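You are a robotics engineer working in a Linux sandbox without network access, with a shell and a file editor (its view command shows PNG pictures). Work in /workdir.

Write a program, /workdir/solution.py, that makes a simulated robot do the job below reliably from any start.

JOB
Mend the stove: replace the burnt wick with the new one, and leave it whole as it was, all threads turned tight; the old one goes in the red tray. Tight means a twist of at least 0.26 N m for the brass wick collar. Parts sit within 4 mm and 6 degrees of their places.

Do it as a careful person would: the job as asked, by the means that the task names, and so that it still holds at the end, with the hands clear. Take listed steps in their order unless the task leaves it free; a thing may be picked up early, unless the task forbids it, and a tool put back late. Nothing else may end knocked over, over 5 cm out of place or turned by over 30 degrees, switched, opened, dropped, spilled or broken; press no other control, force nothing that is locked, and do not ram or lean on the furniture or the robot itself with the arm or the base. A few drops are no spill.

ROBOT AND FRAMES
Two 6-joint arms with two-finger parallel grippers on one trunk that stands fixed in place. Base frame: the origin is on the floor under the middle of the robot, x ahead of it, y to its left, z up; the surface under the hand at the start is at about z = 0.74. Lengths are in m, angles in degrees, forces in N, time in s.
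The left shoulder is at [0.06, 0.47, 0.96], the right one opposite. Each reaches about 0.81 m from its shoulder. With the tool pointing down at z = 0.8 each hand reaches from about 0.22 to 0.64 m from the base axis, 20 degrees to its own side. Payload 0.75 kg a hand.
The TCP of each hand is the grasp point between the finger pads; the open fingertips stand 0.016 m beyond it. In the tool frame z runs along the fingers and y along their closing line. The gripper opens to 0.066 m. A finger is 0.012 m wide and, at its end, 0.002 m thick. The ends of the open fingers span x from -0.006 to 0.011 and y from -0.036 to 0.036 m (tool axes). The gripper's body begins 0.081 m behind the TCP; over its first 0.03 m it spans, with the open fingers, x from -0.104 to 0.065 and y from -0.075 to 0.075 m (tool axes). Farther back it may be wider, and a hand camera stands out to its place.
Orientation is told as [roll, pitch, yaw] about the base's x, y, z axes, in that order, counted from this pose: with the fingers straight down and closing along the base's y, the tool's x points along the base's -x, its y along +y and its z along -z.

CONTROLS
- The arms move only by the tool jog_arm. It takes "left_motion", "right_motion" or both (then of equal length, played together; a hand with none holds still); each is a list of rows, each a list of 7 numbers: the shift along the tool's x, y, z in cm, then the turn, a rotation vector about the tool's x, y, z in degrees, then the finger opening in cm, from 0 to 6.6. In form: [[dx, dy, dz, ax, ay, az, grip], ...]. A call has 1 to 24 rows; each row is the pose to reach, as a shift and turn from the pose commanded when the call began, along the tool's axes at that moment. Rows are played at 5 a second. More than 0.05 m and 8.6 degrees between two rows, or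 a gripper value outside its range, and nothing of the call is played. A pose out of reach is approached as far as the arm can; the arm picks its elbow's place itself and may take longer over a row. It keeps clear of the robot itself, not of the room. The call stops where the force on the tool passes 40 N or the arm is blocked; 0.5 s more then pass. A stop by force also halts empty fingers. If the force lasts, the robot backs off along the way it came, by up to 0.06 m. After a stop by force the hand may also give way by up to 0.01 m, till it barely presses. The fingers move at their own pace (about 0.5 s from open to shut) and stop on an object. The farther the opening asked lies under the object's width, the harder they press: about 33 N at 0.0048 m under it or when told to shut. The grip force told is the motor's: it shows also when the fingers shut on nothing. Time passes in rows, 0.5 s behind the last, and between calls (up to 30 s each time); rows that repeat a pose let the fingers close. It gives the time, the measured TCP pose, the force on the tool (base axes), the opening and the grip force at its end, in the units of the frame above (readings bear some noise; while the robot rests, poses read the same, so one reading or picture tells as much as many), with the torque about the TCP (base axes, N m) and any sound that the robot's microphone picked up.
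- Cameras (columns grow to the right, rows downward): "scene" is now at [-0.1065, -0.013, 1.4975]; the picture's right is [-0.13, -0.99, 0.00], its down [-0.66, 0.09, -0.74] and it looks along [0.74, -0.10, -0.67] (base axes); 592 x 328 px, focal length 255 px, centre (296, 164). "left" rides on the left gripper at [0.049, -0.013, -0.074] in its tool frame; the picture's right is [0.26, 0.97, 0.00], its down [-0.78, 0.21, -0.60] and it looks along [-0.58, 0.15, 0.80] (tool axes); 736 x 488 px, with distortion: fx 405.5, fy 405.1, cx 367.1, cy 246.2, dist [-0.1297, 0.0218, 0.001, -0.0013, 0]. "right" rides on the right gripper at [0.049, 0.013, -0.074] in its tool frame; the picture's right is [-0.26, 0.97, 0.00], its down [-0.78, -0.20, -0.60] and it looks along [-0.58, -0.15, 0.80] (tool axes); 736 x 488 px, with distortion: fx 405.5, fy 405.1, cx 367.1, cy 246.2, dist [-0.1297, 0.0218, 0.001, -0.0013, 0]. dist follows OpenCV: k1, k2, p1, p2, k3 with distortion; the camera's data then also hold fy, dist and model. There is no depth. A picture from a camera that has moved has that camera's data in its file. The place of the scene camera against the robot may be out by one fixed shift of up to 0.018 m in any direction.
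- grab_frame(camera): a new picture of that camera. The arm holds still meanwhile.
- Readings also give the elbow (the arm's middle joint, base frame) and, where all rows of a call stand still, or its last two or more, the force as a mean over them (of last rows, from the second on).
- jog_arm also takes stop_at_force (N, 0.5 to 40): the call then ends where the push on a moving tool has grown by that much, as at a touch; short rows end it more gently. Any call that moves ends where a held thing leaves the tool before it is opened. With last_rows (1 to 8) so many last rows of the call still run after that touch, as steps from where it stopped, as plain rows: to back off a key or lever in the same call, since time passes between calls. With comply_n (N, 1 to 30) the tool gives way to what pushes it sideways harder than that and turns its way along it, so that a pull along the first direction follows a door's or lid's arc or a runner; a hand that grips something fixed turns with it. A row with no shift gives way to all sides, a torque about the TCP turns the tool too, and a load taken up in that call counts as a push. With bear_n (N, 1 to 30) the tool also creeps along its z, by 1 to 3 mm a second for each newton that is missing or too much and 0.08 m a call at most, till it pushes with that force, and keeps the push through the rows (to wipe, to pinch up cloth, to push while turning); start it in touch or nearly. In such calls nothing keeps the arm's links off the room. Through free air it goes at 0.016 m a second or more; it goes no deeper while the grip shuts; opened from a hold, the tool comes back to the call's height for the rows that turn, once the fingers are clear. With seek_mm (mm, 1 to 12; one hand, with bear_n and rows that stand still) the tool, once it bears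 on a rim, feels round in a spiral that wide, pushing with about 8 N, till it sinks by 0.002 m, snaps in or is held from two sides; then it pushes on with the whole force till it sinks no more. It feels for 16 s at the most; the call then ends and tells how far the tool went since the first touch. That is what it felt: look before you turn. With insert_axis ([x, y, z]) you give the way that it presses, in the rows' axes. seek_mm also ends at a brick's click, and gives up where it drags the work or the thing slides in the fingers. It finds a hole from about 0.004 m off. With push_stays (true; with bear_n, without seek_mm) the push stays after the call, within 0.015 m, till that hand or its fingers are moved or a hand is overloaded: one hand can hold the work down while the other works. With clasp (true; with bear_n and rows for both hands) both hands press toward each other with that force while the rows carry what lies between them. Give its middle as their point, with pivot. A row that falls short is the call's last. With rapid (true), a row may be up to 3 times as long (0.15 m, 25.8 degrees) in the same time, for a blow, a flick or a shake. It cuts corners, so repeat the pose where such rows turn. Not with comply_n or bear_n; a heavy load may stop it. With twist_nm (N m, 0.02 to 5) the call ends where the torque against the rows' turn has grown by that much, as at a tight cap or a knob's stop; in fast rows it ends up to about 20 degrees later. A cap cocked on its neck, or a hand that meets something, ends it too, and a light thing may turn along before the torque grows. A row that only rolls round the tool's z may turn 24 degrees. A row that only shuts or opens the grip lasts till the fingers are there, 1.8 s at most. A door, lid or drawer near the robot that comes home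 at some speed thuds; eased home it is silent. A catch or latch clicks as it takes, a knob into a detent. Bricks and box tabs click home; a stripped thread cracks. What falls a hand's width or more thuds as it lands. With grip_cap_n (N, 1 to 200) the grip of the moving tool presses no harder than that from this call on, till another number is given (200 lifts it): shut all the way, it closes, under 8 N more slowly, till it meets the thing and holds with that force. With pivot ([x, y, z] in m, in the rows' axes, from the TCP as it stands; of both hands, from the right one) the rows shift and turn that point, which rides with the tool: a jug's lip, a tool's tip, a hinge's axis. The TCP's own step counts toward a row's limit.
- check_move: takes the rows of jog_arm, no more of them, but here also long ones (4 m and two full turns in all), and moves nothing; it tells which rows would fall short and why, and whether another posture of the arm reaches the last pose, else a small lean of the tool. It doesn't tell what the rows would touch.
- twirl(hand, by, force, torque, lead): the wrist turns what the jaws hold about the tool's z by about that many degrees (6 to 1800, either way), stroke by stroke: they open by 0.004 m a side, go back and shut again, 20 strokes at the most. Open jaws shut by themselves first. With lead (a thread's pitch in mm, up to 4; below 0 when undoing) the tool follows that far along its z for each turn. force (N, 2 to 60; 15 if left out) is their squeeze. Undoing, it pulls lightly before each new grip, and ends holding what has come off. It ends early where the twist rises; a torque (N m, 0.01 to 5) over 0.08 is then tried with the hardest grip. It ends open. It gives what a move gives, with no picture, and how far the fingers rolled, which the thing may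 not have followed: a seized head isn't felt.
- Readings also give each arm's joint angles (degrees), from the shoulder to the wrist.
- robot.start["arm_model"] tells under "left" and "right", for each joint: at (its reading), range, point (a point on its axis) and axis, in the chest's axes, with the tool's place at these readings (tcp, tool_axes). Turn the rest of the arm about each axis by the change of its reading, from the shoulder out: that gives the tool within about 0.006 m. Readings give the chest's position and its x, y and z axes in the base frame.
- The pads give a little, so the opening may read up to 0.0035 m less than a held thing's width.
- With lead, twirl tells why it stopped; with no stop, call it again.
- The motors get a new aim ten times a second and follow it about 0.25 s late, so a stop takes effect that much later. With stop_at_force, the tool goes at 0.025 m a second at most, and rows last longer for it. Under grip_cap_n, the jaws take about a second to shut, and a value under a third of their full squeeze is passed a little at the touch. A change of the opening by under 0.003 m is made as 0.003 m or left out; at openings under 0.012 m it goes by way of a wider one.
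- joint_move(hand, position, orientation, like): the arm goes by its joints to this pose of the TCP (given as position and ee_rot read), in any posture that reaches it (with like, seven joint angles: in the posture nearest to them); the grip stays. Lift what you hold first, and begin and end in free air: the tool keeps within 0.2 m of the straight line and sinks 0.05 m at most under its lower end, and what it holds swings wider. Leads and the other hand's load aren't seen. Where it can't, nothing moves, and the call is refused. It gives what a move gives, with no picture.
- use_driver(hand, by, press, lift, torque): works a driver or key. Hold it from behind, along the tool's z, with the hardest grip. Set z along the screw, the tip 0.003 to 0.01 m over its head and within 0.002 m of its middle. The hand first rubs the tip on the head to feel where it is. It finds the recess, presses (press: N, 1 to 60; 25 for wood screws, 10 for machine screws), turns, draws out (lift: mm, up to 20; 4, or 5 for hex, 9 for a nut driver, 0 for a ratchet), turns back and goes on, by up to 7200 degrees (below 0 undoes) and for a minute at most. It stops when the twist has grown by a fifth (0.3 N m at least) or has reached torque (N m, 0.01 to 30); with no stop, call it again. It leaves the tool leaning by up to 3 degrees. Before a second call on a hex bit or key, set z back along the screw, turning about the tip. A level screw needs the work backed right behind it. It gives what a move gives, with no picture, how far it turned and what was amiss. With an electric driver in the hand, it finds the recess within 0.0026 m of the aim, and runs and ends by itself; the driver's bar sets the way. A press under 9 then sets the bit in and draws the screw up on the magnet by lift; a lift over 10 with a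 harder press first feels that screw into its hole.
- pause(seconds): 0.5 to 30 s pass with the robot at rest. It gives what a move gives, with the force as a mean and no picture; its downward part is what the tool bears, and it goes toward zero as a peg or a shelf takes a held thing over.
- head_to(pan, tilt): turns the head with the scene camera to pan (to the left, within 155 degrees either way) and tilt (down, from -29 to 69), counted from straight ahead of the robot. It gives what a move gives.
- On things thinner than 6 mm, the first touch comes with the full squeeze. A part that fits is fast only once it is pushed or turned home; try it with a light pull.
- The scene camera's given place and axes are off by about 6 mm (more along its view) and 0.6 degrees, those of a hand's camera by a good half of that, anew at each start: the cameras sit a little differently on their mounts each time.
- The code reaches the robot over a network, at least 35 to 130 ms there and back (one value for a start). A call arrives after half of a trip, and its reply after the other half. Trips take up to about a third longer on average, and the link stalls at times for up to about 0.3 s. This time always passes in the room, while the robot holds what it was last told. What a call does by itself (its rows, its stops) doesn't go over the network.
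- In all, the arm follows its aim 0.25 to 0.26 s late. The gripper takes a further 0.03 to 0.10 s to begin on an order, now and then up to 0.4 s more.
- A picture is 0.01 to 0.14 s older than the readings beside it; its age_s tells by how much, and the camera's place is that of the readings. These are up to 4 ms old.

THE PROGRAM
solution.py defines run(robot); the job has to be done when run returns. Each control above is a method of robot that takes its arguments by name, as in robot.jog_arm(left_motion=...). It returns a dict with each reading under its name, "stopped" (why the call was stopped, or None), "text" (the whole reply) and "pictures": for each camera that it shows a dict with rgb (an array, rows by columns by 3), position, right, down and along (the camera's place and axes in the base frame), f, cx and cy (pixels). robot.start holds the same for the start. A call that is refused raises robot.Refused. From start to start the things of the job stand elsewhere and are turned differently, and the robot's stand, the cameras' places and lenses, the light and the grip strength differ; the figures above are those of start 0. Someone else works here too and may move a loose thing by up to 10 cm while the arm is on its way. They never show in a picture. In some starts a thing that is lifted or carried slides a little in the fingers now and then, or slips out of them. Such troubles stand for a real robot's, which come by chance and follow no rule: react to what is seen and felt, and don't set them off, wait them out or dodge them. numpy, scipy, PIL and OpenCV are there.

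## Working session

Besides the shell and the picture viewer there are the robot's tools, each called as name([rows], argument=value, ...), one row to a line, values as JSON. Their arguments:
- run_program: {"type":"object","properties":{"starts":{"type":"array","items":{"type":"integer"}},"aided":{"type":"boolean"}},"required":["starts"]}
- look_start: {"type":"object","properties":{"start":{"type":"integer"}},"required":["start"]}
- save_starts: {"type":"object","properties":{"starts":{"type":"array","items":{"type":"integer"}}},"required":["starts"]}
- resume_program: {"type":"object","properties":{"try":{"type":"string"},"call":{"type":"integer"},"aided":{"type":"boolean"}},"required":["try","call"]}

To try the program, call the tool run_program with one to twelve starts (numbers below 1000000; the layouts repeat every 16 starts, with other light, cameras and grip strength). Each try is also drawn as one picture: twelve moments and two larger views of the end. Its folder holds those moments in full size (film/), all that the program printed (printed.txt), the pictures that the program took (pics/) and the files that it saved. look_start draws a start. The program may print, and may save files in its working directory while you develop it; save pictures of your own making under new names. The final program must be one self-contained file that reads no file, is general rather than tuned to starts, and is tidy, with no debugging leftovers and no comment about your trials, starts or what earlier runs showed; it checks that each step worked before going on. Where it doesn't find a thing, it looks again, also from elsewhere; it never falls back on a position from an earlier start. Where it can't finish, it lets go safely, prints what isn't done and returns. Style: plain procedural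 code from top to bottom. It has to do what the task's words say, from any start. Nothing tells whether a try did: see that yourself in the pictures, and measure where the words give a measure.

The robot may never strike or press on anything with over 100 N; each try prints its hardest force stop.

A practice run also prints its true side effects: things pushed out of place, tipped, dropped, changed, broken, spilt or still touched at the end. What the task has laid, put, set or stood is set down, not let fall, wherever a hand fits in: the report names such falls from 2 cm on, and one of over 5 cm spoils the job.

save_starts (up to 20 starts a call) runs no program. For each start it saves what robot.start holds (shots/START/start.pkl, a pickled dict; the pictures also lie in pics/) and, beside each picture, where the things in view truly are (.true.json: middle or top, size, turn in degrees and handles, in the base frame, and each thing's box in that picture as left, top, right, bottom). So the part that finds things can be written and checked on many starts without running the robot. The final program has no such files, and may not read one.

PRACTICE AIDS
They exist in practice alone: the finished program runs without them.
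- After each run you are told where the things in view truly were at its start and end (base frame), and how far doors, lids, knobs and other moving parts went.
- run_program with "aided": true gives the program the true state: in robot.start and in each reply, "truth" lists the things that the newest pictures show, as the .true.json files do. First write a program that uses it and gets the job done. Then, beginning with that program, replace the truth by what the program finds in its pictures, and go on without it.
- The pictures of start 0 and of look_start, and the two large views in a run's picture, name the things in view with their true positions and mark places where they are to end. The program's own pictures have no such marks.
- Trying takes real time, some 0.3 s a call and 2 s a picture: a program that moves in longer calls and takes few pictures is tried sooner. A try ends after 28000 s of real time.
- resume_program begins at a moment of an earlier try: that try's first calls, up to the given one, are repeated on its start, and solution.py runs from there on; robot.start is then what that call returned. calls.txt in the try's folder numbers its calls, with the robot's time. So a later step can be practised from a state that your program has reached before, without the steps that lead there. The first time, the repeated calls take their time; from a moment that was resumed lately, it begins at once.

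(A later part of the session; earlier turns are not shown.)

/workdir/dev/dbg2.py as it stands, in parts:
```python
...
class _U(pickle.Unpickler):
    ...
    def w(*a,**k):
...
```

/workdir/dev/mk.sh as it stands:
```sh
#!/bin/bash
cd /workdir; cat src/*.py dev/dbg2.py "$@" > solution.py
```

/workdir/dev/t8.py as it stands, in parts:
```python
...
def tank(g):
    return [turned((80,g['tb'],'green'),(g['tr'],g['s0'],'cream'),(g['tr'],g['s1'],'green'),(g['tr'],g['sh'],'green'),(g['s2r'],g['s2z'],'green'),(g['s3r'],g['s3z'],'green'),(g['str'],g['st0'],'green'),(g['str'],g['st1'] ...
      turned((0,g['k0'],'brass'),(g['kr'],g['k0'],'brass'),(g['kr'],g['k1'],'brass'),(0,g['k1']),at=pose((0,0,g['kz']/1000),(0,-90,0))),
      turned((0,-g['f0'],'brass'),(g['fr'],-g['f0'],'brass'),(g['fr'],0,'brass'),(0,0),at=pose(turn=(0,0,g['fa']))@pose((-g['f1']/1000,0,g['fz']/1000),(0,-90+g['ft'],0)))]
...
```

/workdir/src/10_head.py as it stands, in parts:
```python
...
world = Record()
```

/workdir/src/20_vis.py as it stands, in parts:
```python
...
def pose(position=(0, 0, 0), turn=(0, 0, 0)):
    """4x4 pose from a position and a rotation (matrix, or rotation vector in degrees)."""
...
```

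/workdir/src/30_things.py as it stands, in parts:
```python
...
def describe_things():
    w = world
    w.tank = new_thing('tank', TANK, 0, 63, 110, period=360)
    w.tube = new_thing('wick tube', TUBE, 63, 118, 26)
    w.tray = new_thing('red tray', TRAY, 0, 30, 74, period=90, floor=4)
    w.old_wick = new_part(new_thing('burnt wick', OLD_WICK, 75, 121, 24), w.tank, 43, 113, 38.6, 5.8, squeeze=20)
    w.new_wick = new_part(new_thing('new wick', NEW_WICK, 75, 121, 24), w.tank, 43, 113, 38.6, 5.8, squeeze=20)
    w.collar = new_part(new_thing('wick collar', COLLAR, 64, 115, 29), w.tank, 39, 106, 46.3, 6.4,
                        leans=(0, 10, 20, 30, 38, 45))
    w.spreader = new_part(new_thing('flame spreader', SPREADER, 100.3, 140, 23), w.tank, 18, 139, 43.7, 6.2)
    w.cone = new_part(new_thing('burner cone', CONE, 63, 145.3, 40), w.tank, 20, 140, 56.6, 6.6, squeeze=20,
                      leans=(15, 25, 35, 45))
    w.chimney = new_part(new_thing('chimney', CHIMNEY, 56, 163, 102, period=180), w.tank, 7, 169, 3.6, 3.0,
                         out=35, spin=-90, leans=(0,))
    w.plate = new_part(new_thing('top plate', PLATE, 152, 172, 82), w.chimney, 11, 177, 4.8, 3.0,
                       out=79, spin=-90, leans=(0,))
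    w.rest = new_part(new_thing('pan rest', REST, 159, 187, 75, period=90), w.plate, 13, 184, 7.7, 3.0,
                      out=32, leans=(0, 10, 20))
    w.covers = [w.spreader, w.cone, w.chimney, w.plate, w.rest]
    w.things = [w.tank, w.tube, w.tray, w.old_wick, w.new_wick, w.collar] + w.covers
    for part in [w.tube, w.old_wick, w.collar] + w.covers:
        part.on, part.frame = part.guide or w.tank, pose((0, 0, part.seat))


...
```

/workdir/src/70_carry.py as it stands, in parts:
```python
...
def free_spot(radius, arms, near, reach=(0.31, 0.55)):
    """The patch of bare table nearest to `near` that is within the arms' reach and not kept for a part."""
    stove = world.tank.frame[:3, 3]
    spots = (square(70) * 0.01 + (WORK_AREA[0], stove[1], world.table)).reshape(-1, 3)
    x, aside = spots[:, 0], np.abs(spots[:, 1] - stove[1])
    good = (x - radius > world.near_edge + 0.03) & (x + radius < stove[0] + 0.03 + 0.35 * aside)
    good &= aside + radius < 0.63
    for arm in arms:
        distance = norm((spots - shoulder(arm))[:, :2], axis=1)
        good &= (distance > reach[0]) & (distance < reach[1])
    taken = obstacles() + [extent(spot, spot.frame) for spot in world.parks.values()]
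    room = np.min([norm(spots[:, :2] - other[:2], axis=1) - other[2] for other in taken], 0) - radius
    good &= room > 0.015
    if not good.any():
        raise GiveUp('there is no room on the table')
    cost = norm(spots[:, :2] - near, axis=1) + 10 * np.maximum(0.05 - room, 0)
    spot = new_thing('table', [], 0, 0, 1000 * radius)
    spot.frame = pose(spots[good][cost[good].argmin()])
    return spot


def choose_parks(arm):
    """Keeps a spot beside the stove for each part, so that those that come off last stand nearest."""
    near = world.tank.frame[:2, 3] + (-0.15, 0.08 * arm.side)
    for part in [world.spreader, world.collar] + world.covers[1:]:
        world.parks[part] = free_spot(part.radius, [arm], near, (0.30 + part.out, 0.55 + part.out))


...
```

```bash
cd /workdir; python3 - <<'E'
p='src/70_carry.py';s=open(p).read()
s=s.replace("        good &= (distance > reach[0]) & (distance < reach[1])\n","        good &= (distance > reach[0]) & (distance < reach[1])\n")
s=s.replace("    near = world.tank.frame[:2, 3] + (-0.15, 0.08 * arm.side)\n    for part in [world.spreader, world.collar] + world.covers[1:]:\n        world.parks[part] = free_spot(part.radius, [arm], near, (0.30 + part.out, 0.55 + part.out))",
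"    for part in [world.spreader, world.collar] + world.covers[1:]:\n        near = world.tank.frame[:2, 3] + (-0.15, (0.4 if part.out else 0.08) * arm.side)\n        world.parks[part] = free_spot(part.radius, [arm], near, (0.30 + part.out, 0.55 + part.out))")
open(p,'w').write(s)
p='src/30_things.py';s=open(p).read()
s=s.replace("        part.on, part.frame = part.guide or w.tank, pose((0, 0, part.seat))","        part.on, part.frame, part.known = part.guide or w.tank, pose((0, 0, part.seat)), True")
open(p,'w').write(s)
E
bash dev/mk.sh; export OMP_NUM_THREADS=1 OPENBLAS_NUM_THREADS=1; for s in 0 5; do python3 dev/sim.py $s 2>&1 | tail -12; grep "free_spot" /tmp/mock/$s/dbg.txt | cut -c1-130 | head -50; done
```

```text
0 t 599 calls 232 looks 67 cpu 4 [' None', ' left lean 10', ' right lean 10', ' left lean 10', ' left lean 0']
free_spot(0.1,.,.) -> [0.41 0.37 0.74]
free_spot(0.023,.,.,.) -> [0.39 0.24 0.74]
free_spot(0.029,.,.,.) -> [0.34 0.15 0.74]
free_spot(0.04,.,.,.) -> [0.46 0.33 0.74]
free_spot(0.102,.,.,.) -> [0.4  0.55 0.74]
free_spot(0.082,.,.,.) -> [0.62 0.63 0.74]
free_spot(0.075,.,.,.) -> [0.59 0.43 0.74]
  free_spot(0.024,.,.,.) -> [ 0.32 -0.03  0.74]
    free_spot(0.1,.,.) -> [ 0.37 -0.37  0.74]
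5 t 546 calls 215 looks 60 cpu 3 [' left lean 30', ' left lean 10', ' left lean 0']
free_spot(0.1,.,.) -> [0.37 0.49 0.74]
free_spot(0.023,.,.,.) -> [0.39 0.39 0.74]
free_spot(0.029,.,.,.) -> [0.32 0.31 0.74]
free_spot(0.04,.,.,.) -> [0.46 0.48 0.74]
free_spot(0.102,.,.,.) -> [0.4  0.7  0.74]
free_spot(0.082,.,.,.) -> [0.64 0.71 0.74]
free_spot(0.075,.,.,.) -> [0.58 0.54 0.74]
```

```bash
cd /workdir && ls && wc -l src/*.py && cat src/10_head.py src/20_vis.py src/30_things.py
```

```text
dev
pics
runs
shots
solution.py
src
start0
   32 src/10_head.py
  302 src/20_vis.py
  115 src/30_things.py
   43 src/40_kin.py
  276 src/50_move.py
  367 src/60_see.py
  270 src/70_carry.py
  122 src/80_job.py
 1527 total
"""Replaces the wick of a paraffin stove.

The stove and its parts are found by laying the edges of solid models on the camera pictures. The arm
is calibrated on the stove, and every grasp and every fit is aimed by a fresh look of the hand camera.
"""
import cv2
import numpy as np
from numpy.linalg import inv, norm
from scipy.ndimage import maximum_filter
from scipy.optimize import least_squares
from scipy.spatial import ConvexHull
from scipy.spatial.transform import Rotation


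class Record:
    """A bundle of named values."""

    def __init__(self, **values):
        vars(self).update(values)


class Trouble(Exception):
    """A step that did not work and may be tried again."""


class GiveUp(Exception):
    """Something that keeps the job from being finished."""


world = Record()


# ---------------------------------------------------------------- poses

def pose(position=(0, 0, 0), turn=(0, 0, 0)):
    """4x4 pose from a position and a rotation (matrix, or rotation vector in degrees)."""
    out = np.eye(4)
    turn = np.asarray(turn, float)
    out[:3, :3] = turn if turn.ndim == 2 else Rotation.from_rotvec(turn, degrees=True).as_matrix()
    out[:3, 3] = position
    return out


def apply(frame, points):
    return np.asarray(points, float) @ frame[:3, :3].T + frame[:3, 3]


def turn_of(frame):
    return Rotation.from_matrix(frame[:3, :3]).as_rotvec(degrees=True)


def unit(vectors):
    return vectors / (norm(vectors, axis=-1, keepdims=True) + 1e-12)


def raised(frame, height):
    return pose((0, 0, height)) @ frame


def spun(frame, degrees):
    return frame @ pose(turn=(0, 0, degrees))


def tilt_of(frame):
    return np.degrees(np.arccos(np.clip(frame[2, 2], -1, 1)))


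def bearing(vector):
    return np.degrees(np.arctan2(vector[1], vector[0]))


def toward(degrees):
    return np.array([np.cos(np.radians(degrees)), np.sin(np.radians(degrees)), 0])


def gap_between(frame, goal):
    """Shift (m) and turn (degrees) that take frame to goal, in the base's axes."""
    return goal[:3, 3] - frame[:3, 3], turn_of(goal @ inv(frame))


# ---------------------------------------------------------------- solids

COLOURS = dict(table=(135, 135, 135), green=(58, 118, 88), cream=(200, 190, 160), black=(26, 26, 28),
               brass=(165, 120, 40), steel=(125, 125, 128), iron=(95, 88, 85), white=(250, 245, 235),
               red=(150, 25, 20), brown=(85, 50, 30), pit=(20, 18, 15), unknown=(np.nan,) * 3)


def turned(*profile, at=np.eye(4)):
    """Solid of revolution from (radius mm, height mm, colour of the face up to the next point)."""
    points = np.array([p[:2] for p in profile], float) / 1000
    step, level = np.diff(points, axis=0), (points[:, 1].min() + points[:, 1].max()) / 2
    return dict(at=at, points=points, normals=unit(np.c_[step[:, 1], -step[:, 0]]),
                middle=(0, 0, level), size=norm(points - (0, level), axis=1).max(),
                colours=np.array([COLOURS[p[2]] for p in profile[:-1]], float))


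def hull(corners, colour, at=np.eye(4)):
    """Convex solid from its corners in mm."""
    shape = ConvexHull(np.array(corners, float) / 1000)
    edges = sorted(tuple(np.intersect1d(shape.simplices[a], shape.simplices[b]))
                   for a in range(len(shape.simplices)) for b in shape.neighbors[a]
                   if a < b and shape.equations[a, :3] @ shape.equations[b, :3] < 0.99)
    middle = shape.points.mean(0)
    return dict(at=at, planes=np.unique(shape.equations.round(7), axis=0), edges=shape.points[np.array(edges)],
                middle=middle, size=norm(shape.points - middle, axis=1).max(), colour=np.array(COLOURS[colour], float))


def box(xs, ys, zs, colour, at=np.eye(4)):
    return hull([(x, y, z) for x in xs for y in ys for z in zs], colour, at)


def moved(frame, solids):
    return [dict(solid, at=frame @ solid['at']) for solid in solids]


def hit_turned(solid, eye, rays):
    """Depth, normal and colour where rays meet a solid of revolution, in its own frame."""
    (r0, z0), (r1, z1) = solid['points'][:-1].T, solid['points'][1:].T
    dx, dy, dz = rays.T[:, :, None]
    flat = np.abs(z1 - z0) < 1e-6
    slope = (r1 - r0) / np.where(flat, 1, z1 - z0)
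    reach = r0 + slope * (eye[2] - z0)
    a = dx * dx + dy * dy - (slope * dz) ** 2
    b = eye[0] * dx + eye[1] * dy - reach * slope * dz
    c = eye[0] ** 2 + eye[1] ** 2 - reach ** 2
    with np.errstate(invalid='ignore', divide='ignore'):
        root = np.sqrt(b * b - a * c)
        depths = np.full(a.shape, np.inf)
        for t in ((-b - root) / a, (-b + root) / a):
            z = eye[2] + t * dz
            depths = np.where(~flat & (t > 0) & (t < depths) & ((z - z0) * (z - z1) <= 0), t, depths)
        t = (z0 - eye[2]) / dz
        r = np.hypot(eye[0] + t * dx, eye[1] + t * dy)
        depths = np.where(flat & (t > 0) & ((r - r0) * (r - r1) <= 0), t, depths)
    face, depth = depths.argmin(1), depths.min(1)
    outward = unit((eye + np.minimum(depth, 9)[:, None] * rays)[:, :2])
    normals = solid['normals'][face]
    return depth, np.c_[outward * normals[:, :1], normals[:, 1]], solid['colours'][face]


def hit_hull(solid, eye, rays):
    """Depth, normal and colour where rays meet a convex solid, in its own frame."""
    planes = solid['planes']
    rate = rays @ planes[:, :3].T
    t = -(planes[:, :3] @ eye + planes[:, 3]) / np.where(np.abs(rate) < 1e-9, 1e-9, rate)
    entries = np.where(rate < 0, t, -np.inf)
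    enter, leave = entries.max(1), np.where(rate >= 0, t, np.inf).min(1)
    depth = np.where((enter < leave) & (leave > 0), np.maximum(enter, 0), np.inf)
    return depth, planes[entries.argmax(1), :3], np.tile(solid['colour'], (len(rays), 1))


def cast(solids, rays, up):
    """Depth and shaded colour seen along rays; solids, rays and up are in the camera's frame."""
    depth = np.full(len(rays), np.inf)
    colour = np.tile(np.array(COLOURS['table'], float), (len(rays), 1))
    directions = unit(rays)
    for solid in solids:
        axes, middle = solid['at'][:3, :3], apply(solid['at'], solid['middle'])
        near = np.flatnonzero(middle @ middle - (directions @ middle) ** 2 < solid['size'] ** 2)
        if len(near):
            hit = hit_turned if 'points' in solid else hit_hull
            d, normals, c = hit(solid, -solid['at'][:3, 3] @ axes, rays[near] @ axes)
            nearer = d < depth[near]
            depth[near[nearer]] = d[nearer]
            colour[near[nearer]] = (c * (0.65 + 0.35 * (normals @ (up @ axes)))[:, None])[nearer]
    return depth, colour


def edge_points(solid, spacing):
    """Points and tangents on a solid's creases and outline, about `spacing` radians of view apart."""
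    frame = solid['at']
    eye = -frame[:3, 3] @ frame[:3, :3]
    points, tangents, lines = [], [], list(solid.get('edges', []))
    if 'points' in solid:
        for r, z in dict.fromkeys(map(tuple, solid['points'])):
            if r > 0:
                count = int(np.clip(2 * np.pi * r / (spacing * norm(eye - (0, 0, z))), 16, 200))
                angle = np.arange(count) * 2 * np.pi / count
                points.append(np.c_[r * np.cos(angle), r * np.sin(angle), np.full(count, z)])
                tangents.append(np.c_[-np.sin(angle), np.cos(angle), np.zeros(count)])
        for (r0, z0), (r1, z1), (nr, nz) in zip(solid['points'], solid['points'][1:], solid['normals']):
            cosine = (nr * r0 + nz * (z0 - eye[2])) / (nr * norm(eye[:2]) + 1e-12)
            if abs(cosine) < 1:
                for angle in np.arctan2(eye[1], eye[0]) + np.array([-1, 1]) * np.arccos(cosine):
                    lines.append(np.array([[r * np.cos(angle), r * np.sin(angle), z] for r, z in ((r0, z0), (r1, z1))]))
    for a, b in lines:
        across = norm(np.cross(unit(a - eye), unit(b - eye)))
        count = int(round(across / spacing))
        if count:
            points.append(a + (b - a) * ((np.arange(count) + 0.5) / count)[:, None])
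            tangents.append(np.tile(unit(b - a), (count, 1)))
    if not points:
        return np.zeros((0, 3)), np.zeros((0, 3))
    return apply(frame, np.vstack(points)), np.vstack(tangents) @ frame[:3, :3].T


# ---------------------------------------------------------------- pictures

OPPONENT = np.array([[1 / 3, 1 / 3, 1 / 3], [-1.2, 1.2, 0], [0.6, 0.6, -1.2]])


def prepare(picture):
    """Adds the lens data and colour gradients that edge fitting needs."""
    rgb = np.asarray(picture['rgb'], np.float32)
    view = dict(rgb=rgb, focal=np.array([picture['f'], picture.get('fy', picture['f'])]),
                centre=np.array([picture['cx'], picture['cy']]), dist=np.array(picture.get('dist', np.zeros(5)), float))
    light = cv2.GaussianBlur(rgb.mean(2), (0, 0), 8)[..., None] + 0.25 * np.percentile(rgb, 75)
    for name, blur in (('fine', 0.9), ('coarse', 2.2)):
        smooth = cv2.GaussianBlur(rgb, (0, 0), blur) @ OPPONENT.T.astype(np.float32)
        view[name] = [g * (2.5 * blur + 1) / light for g in np.gradient(smooth, axis=(1, 0))]
    return view


def project(view, points):
    xy = points[..., :2] / np.maximum(points[..., 2:], 1e-3)
    x, y = xy[..., 0], xy[..., 1]
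    k1, k2, p1, p2, k3 = view['dist']
    rr = np.minimum(x * x + y * y, 2.5)
    radial = 1 + rr * (k1 + rr * (k2 + rr * k3))
    bent = np.stack([x * radial + 2 * p1 * x * y + p2 * (rr + 2 * x * x),
                     y * radial + 2 * p2 * x * y + p1 * (rr + 2 * y * y)], -1)
    return bent * view['focal'] + view['centre']


def in_picture(view, pixels, margin=3):
    height, width = view['rgb'].shape[:2]
    return ((pixels > margin) & (pixels < np.array([width, height]) - 1 - margin)).all(-1)


def visible_edges(view, solids, others, up, gap=7):
    """The edge points of solids that should show: 3D point, normal in the picture, expected colour step."""
    found = [edge_points(solid, gap / view['focal'][0]) for solid in solids]
    points, tangents = (np.vstack(part) for part in zip(*found))
    pixels = project(view, points)
    keep = in_picture(view, pixels) & (points[:, 2] > 0.02)
    points, tangents, pixels = points[keep], tangents[keep], pixels[keep]
    normals = unit(project(view, points + 1e-4 * tangents) - pixels) @ [[0, 1], [-1, 0]]
    rays = points / points[:, 2:]
    aside = np.c_[normals * np.minimum(1.2 / view['focal'], 0.0012 / points[:, 2:]), np.zeros(len(points))]
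    keep = cast(solids + others, rays, up)[0] > points[:, 2] - 0.0015
    points, normals, rays, aside = points[keep], normals[keep], rays[keep], aside[keep]
    colour = cast(solids + others, np.vstack([rays + aside, rays - aside]), up)[1].reshape(2, -1, 3)
    step = (colour[0] - colour[1]) @ OPPONENT.T / (colour.mean((0, 2)) + 35)[:, None]
    keep = norm(step, axis=1) > 0.2
    return points[keep], normals[keep], unit(step[keep])


def response(view, scale, pixels, normals, steps):
    """How strongly the picture shows the expected colour step across each edge point (rows) at its pixels."""
    x, y = np.ascontiguousarray(np.moveaxis(pixels, -1, 0), np.float32)
    gx, gy = ((cv2.remap(g, x, y, cv2.INTER_LINEAR) * steps[:, None]).sum(-1) for g in view[scale])
    across = gx * normals[:, :1] + gy * normals[:, 1:]
    along = gy * normals[:, :1] - gx * normals[:, 1:]
    return across - 0.7 * np.abs(along)


def freedoms(frame, shifts, turns):
    """One-sigma displacements (m, degrees) along and about a frame's axes, as twists."""
    axes, origin = frame[:3, :3].T, frame[:3, 3]
    twists = [np.r_[s * axis, 0, 0, 0] for s, axis in zip(np.broadcast_to(shifts, 3), axes) if s]
    twists += [np.radians(s) * np.r_[np.cross(origin, axis), axis]
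               for s, axis in zip(np.broadcast_to(turns, 3), axes) if s]
    return np.array(twists).reshape(-1, 6)


def displacement(free, amounts, pivot):
    """The rigid motion that these amounts of the freedoms make, exact at the pivot."""
    twist = amounts @ free
    turn = Rotation.from_rotvec(twist[3:]).as_matrix()
    return pose(pivot + twist[:3] + np.cross(twist[3:], pivot) - turn @ pivot, turn)


def image_motion(view, points, free):
    """Pixels that each point moves per unit of each freedom."""
    shifted = points + 1e-3 * (free[:, None, :3] + np.cross(free[:, None, 3:], points))
    return np.moveaxis(project(view, shifted) - project(view, points), 0, -1) * 1e3


def refine(view, solids, others, up, free, pivot, amounts, reaches):
    """Pulls the model's edges onto the picture's; gives the amounts, the share that matched and its count."""
    share, count, spread = 0.0, 0, np.eye(len(free))
    for reach in reaches:
        motion = displacement(free, amounts, pivot)
        points, normals, steps = visible_edges(view, moved(motion, solids), others, up)
        if len(points) < 8:
            return amounts, 0.0, 0, spread
        offsets = np.linspace(-reach, reach, 2 * int(max(2 * reach, 6)) + 1)
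        pixels = project(view, points)
        profile = response(view, 'coarse' if reach > 7 else 'fine',
                           pixels[:, None] + offsets[:, None] * normals[:, None], normals, steps)
        peaks = np.where((profile[:, 1:-1] >= profile[:, :-2]) & (profile[:, 1:-1] > profile[:, 2:]), profile[:, 1:-1], 0)
        best = (np.sqrt(np.maximum(peaks, 0)) * np.exp(-0.5 * (offsets[1:-1] / reach) ** 2)).argmax(1)
        rows = np.arange(len(points))
        before, at, after = (profile[rows, best + k] for k in range(3))
        between = np.clip(0.5 * (before - after) / np.minimum(before - 2 * at + after, -1e-6), -1, 1)
        miss = offsets[best + 1] + between * (offsets[1] - offsets[0])
        strength = np.clip((peaks[rows, best] - 0.03) / 0.15, 0, 1)
        slopes = np.einsum('nak,na->nk', image_motion(view, points, free), normals)
        change, width = np.zeros(len(free)), max(0.6, reach / 4)
        for _ in range(6):
            weights = strength / (1 + ((miss - slopes @ change) / width) ** 2) ** 2 / (2 * width) ** 2
            spread = inv(slopes.T @ (weights[:, None] * slopes) + np.eye(len(free)))
            change = spread @ (slopes.T @ (weights * miss) - amounts)
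        amounts = amounts + change
        matched = strength * np.exp(-0.5 * ((miss - slopes @ change) / 1.0) ** 2)
        share, count = matched.mean(), matched.sum()
    return amounts, share, count, spread


def fit(view, solids, others, up, free, pivot, tries=3):
    """The displacement within the freedoms that lays the solids on the picture (all in the camera's frame)."""
    points, normals, steps = visible_edges(view, solids, others, up)
    if len(points) < 8:
        return dict(motion=np.eye(4), share=0.0, count=0, amounts=np.zeros(len(free)))
    pick = np.linspace(0, len(points) - 1, min(len(points), 250)).astype(int)
    points, normals, steps = points[pick], normals[pick], steps[pick]
    slopes = image_motion(view, points, free)
    drift = slopes.mean(0)
    scatter = drift @ drift.T + np.eye(2)
    span = np.clip(3 * np.sqrt(np.diag(scatter)), 3, 110)
    grid = np.stack(np.meshgrid(*(np.arange(-(s // 3), s // 3 + 1) * 3 for s in span)), -1)
    shifts = grid.reshape(-1, 2)
    guesses = shifts @ inv(scatter) @ drift
    pixels = project(view, points)[:, None] + np.einsum('nak,gk->nga', slopes, guesses)
    scores = np.tanh(response(view, 'coarse', pixels, normals, steps) / 0.2).mean(0)
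    scores = (scores - 0.004 * (guesses ** 2).sum(1)).reshape(grid.shape[:2])
    tops = np.flatnonzero(scores == maximum_filter(scores, 3))
    results = [refine(view, solids, others, up, free, pivot, guesses[k], (10, 7, 4))
               for k in tops[np.argsort(-scores.ravel()[tops])][:tries]]
    amounts = max(results, key=lambda r: r[1] - 0.002 * r[0] @ r[0])[0]
    amounts, share, count, spread = refine(view, solids, others, up, free, pivot, amounts, (5, 3, 2.5, 2))
    return dict(motion=displacement(free, amounts, pivot), share=share, count=count, amounts=amounts, spread=spread)


# ---------------------------------------------------------------- the things of the job

# Shapes are in mm, with z up from the tank's foot as the stove stands whole.
TANK = [turned((80, 9, 'green'), (86, 12, 'cream'), (86, 16, 'green'), (85, 17, 'green'), (85, 45, 'green'),
               (81.3, 52, 'green'), (74, 55, 'green'), (63.7, 55, 'green'), (63.7, 63, 'green'), (0, 63)),
        turned((0, 105.3, 'brass'), (10.8, 105.3, 'brass'), (10.8, 109.3, 'brass'), (0, 109.3),
               at=pose((0, 0, 0.0384), (0, -90, 0))),
        turned((0, -7.5, 'brass'), (11.8, -7.5, 'brass'), (11.8, 0, 'brass'), (0, 0),
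               at=pose(turn=(0, 0, -55.2)) @ pose((-0.0983, 0, 0.0467), (0, -60, 0)))]
TUBE = [turned((25.4, 63, 'brass'), (25.4, 73.3, 'brass'), (24, 75, 'brass'), (15.3, 75, 'brass'),
               (15.3, 115.3, 'brass'), (12.7, 118, 'brass'), (10, 118, 'brass'), (8.4, 116.5, 'pit'),
               (8.4, 90, 'pit'), (0, 90))]
OLD_WICK = [turned((23.6, 75, 'steel'), (23.6, 80.3, 'steel'), (19.8, 80.3, 'brown'), (19.8, 111.3, 'black'),
                   (19.8, 121, 'black'), (16.3, 121, 'black'), (16.3, 75, 'steel'), (23.6, 75))]
NEW_WICK = [turned((23.6, 75, 'iron'), (23.6, 80.3, 'steel'), (19.9, 80.3, 'white'), (19.9, 121, 'white'),
                   (16.3, 121, 'iron'), (16.3, 75, 'steel'), (23.6, 75))]
COLLAR = [turned((29, 64, 'brass'), (29, 85, 'brass'), (24.2, 85.8, 'brass'), (24.2, 115, 'brass'),
                 (20.9, 115, 'brown'), (20.9, 82, 'brown'), (26, 82, 'brown'), (26, 64, 'brass'), (29, 64))]
SPREADER = [turned((0, 100.3, 'iron'), (7.4, 100.3, 'iron'), (7.4, 118, 'iron'), (13.4, 118, 'black'),
                   (13.4, 131, 'iron'), (22.5, 131, 'iron'), (22.5, 138, 'iron'), (12, 139.4, 'iron'), (0, 140))]
CONE = [turned((40, 63, 'steel'), (29, 120, 'steel'), (29.1, 145.3, 'steel'), (17.8, 145.3, 'pit'),
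               (17.8, 143, 'pit'), (27, 143, 'pit'), (27, 120, 'pit'), (38, 63, 'steel'), (40, 63))]
CHIMNEY = [turned((69.1, 56, 'green'), (69.1, 61.2, 'cream'), (69.1, 141.6, 'green'), (69.1, 146.2, 'cream'),
                  (69.1, 152, 'cream'), (37, 152, 'black'), (37, 163, 'black'), (33.5, 163, 'unknown'),
                  (33.5, 150, 'unknown'), (0, 150))] + [
    box((-6.8, 6.8), (side * 66, side * 101.1), (107, 126.7), 'black') for side in (1, -1)]
PLATE = [turned((38.4, 152, 'green'), (82, 152, 'green'), (82, 172, 'green'), (76.1, 172, 'green'),
                (76.1, 159, 'green'), (38.4, 159, 'green'), (38.4, 152))]
REST = [turned((75, 159, 'black'), (75, 166.2, 'black'), (64.2, 166.2, 'black'), (64.2, 159))] + [
    box((18.5, 73.4), (-3.2, 3.2), (166.2, 187), 'black', pose(turn=(0, 0, 45 + 90 * k))) for k in range(4)]
TRAY = [hull([(sx * (half - cut), sy * (half - 6 + cut), z) for half, z in ((51, 0), (55, 30)) for cut in (0, 6)
              for sx in (1, -1) for sy in (1, -1)], 'red')]


def new_thing(name, solids, foot, top, radius, period=0, floor=0):
    """A thing with its frame in the middle of its foot; it looks the same after `period` degrees (0: round)."""
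    return Record(name=name, solids=moved(pose((0, 0, -foot / 1000)), solids), seat=foot / 1000,
                  height=(top - foot) / 1000, radius=radius / 1000, period=period, floor=floor / 1000,
                  frame=np.eye(4), known=False, fallen=False, on=None, guide=None)


def new_part(thing, guide, entry, height, width, opening, out=0, spin=0, squeeze=200, leans=(10, 20, 30, 38, 45)):
    """Adds how a part is fitted and held.

    `guide` centres it on the stove, from `entry` mm above its seat on. The fingers take it at `height`,
    `out` mm from its axis, where it is `width` mm thick; `spin` turns them from closing across the radius.
    """
    vars(thing).update(guide=guide, entry=entry / 1000, grip_height=height / 1000 - thing.seat, out=out / 1000,
                       width=width / 1000, opening=opening, spin=spin, squeeze=squeeze, leans=leans)
    return thing


def describe_things():
    w = world
    w.tank = new_thing('tank', TANK, 0, 63, 110, period=360)
    w.tube = new_thing('wick tube', TUBE, 63, 118, 26)
    w.tray = new_thing('red tray', TRAY, 0, 30, 74, period=90, floor=4)
    w.old_wick = new_part(new_thing('burnt wick', OLD_WICK, 75, 121, 24), w.tank, 43, 113, 38.6, 5.8, squeeze=20)
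    w.new_wick = new_part(new_thing('new wick', NEW_WICK, 75, 121, 24), w.tank, 43, 113, 38.6, 5.8, squeeze=20)
    w.collar = new_part(new_thing('wick collar', COLLAR, 64, 115, 29), w.tank, 39, 106, 46.3, 6.4,
                        leans=(0, 10, 20, 30, 38, 45))
    w.spreader = new_part(new_thing('flame spreader', SPREADER, 100.3, 140, 23), w.tank, 18, 139, 43.7, 6.2)
    w.cone = new_part(new_thing('burner cone', CONE, 63, 145.3, 40), w.tank, 20, 140, 56.6, 6.6, squeeze=20,
                      leans=(15, 25, 35, 45))
    w.chimney = new_part(new_thing('chimney', CHIMNEY, 56, 163, 102, period=180), w.tank, 7, 169, 3.6, 3.0,
                         out=35, spin=-90, leans=(0,))
    w.plate = new_part(new_thing('top plate', PLATE, 152, 172, 82), w.chimney, 11, 177, 4.8, 3.0,
                       out=79, spin=-90, leans=(0,))
    w.rest = new_part(new_thing('pan rest', REST, 159, 187, 75, period=90), w.plate, 13, 184, 7.7, 3.0,
                      out=32, leans=(0, 10, 20))
    w.covers = [w.spreader, w.cone, w.chimney, w.plate, w.rest]
    w.things = [w.tank, w.tube, w.tray, w.old_wick, w.new_wick, w.collar] + w.covers
    for part in [w.tube, w.old_wick, w.collar] + w.covers:
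        part.on, part.frame, part.known = part.guide or w.tank, pose((0, 0, part.seat)), True


def root(thing):
    """The thing at the bottom of the pile that a thing belongs to."""
    return thing if thing.on is None else root(thing.on)


def pile(thing):
    """A thing and all that rests on it."""
    return [thing] + [rider for other in world.things if other.on is thing for rider in pile(other)]


def pile_solids(thing):
    return [solid for other in pile(thing) for solid in moved(inv(thing.frame) @ other.frame, other.solids)]


def shift_pile(thing, frame):
    """Notes a new pose for a thing, taking along what rests on it."""
    motion = frame @ inv(thing.frame)
    for other in pile(thing):
        other.frame = motion @ other.frame


def middle_of(thing):
    return apply(thing.frame, (0, 0, thing.height / 2))


def extent(thing, frame):
    """The upright cylinder round a thing in this pose: x, y, radius, bottom and top."""
    x, y, z = apply(frame, (0, 0, thing.height / 2))
    along, across = abs(frame[2, 2]), norm(frame[:2, 2])
    half = along * thing.height / 2 + across * thing.radius
    return x, y, np.hypot(thing.radius, across * thing.height / 2), z - half, z + half


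def placed_things(without=()):
    """The things whose places are known and that are in no hand."""
    held = [arm.held for arm in world.arms.values()]
    return [thing for thing in world.things if root(thing).known and thing not in held and thing not in without]
```

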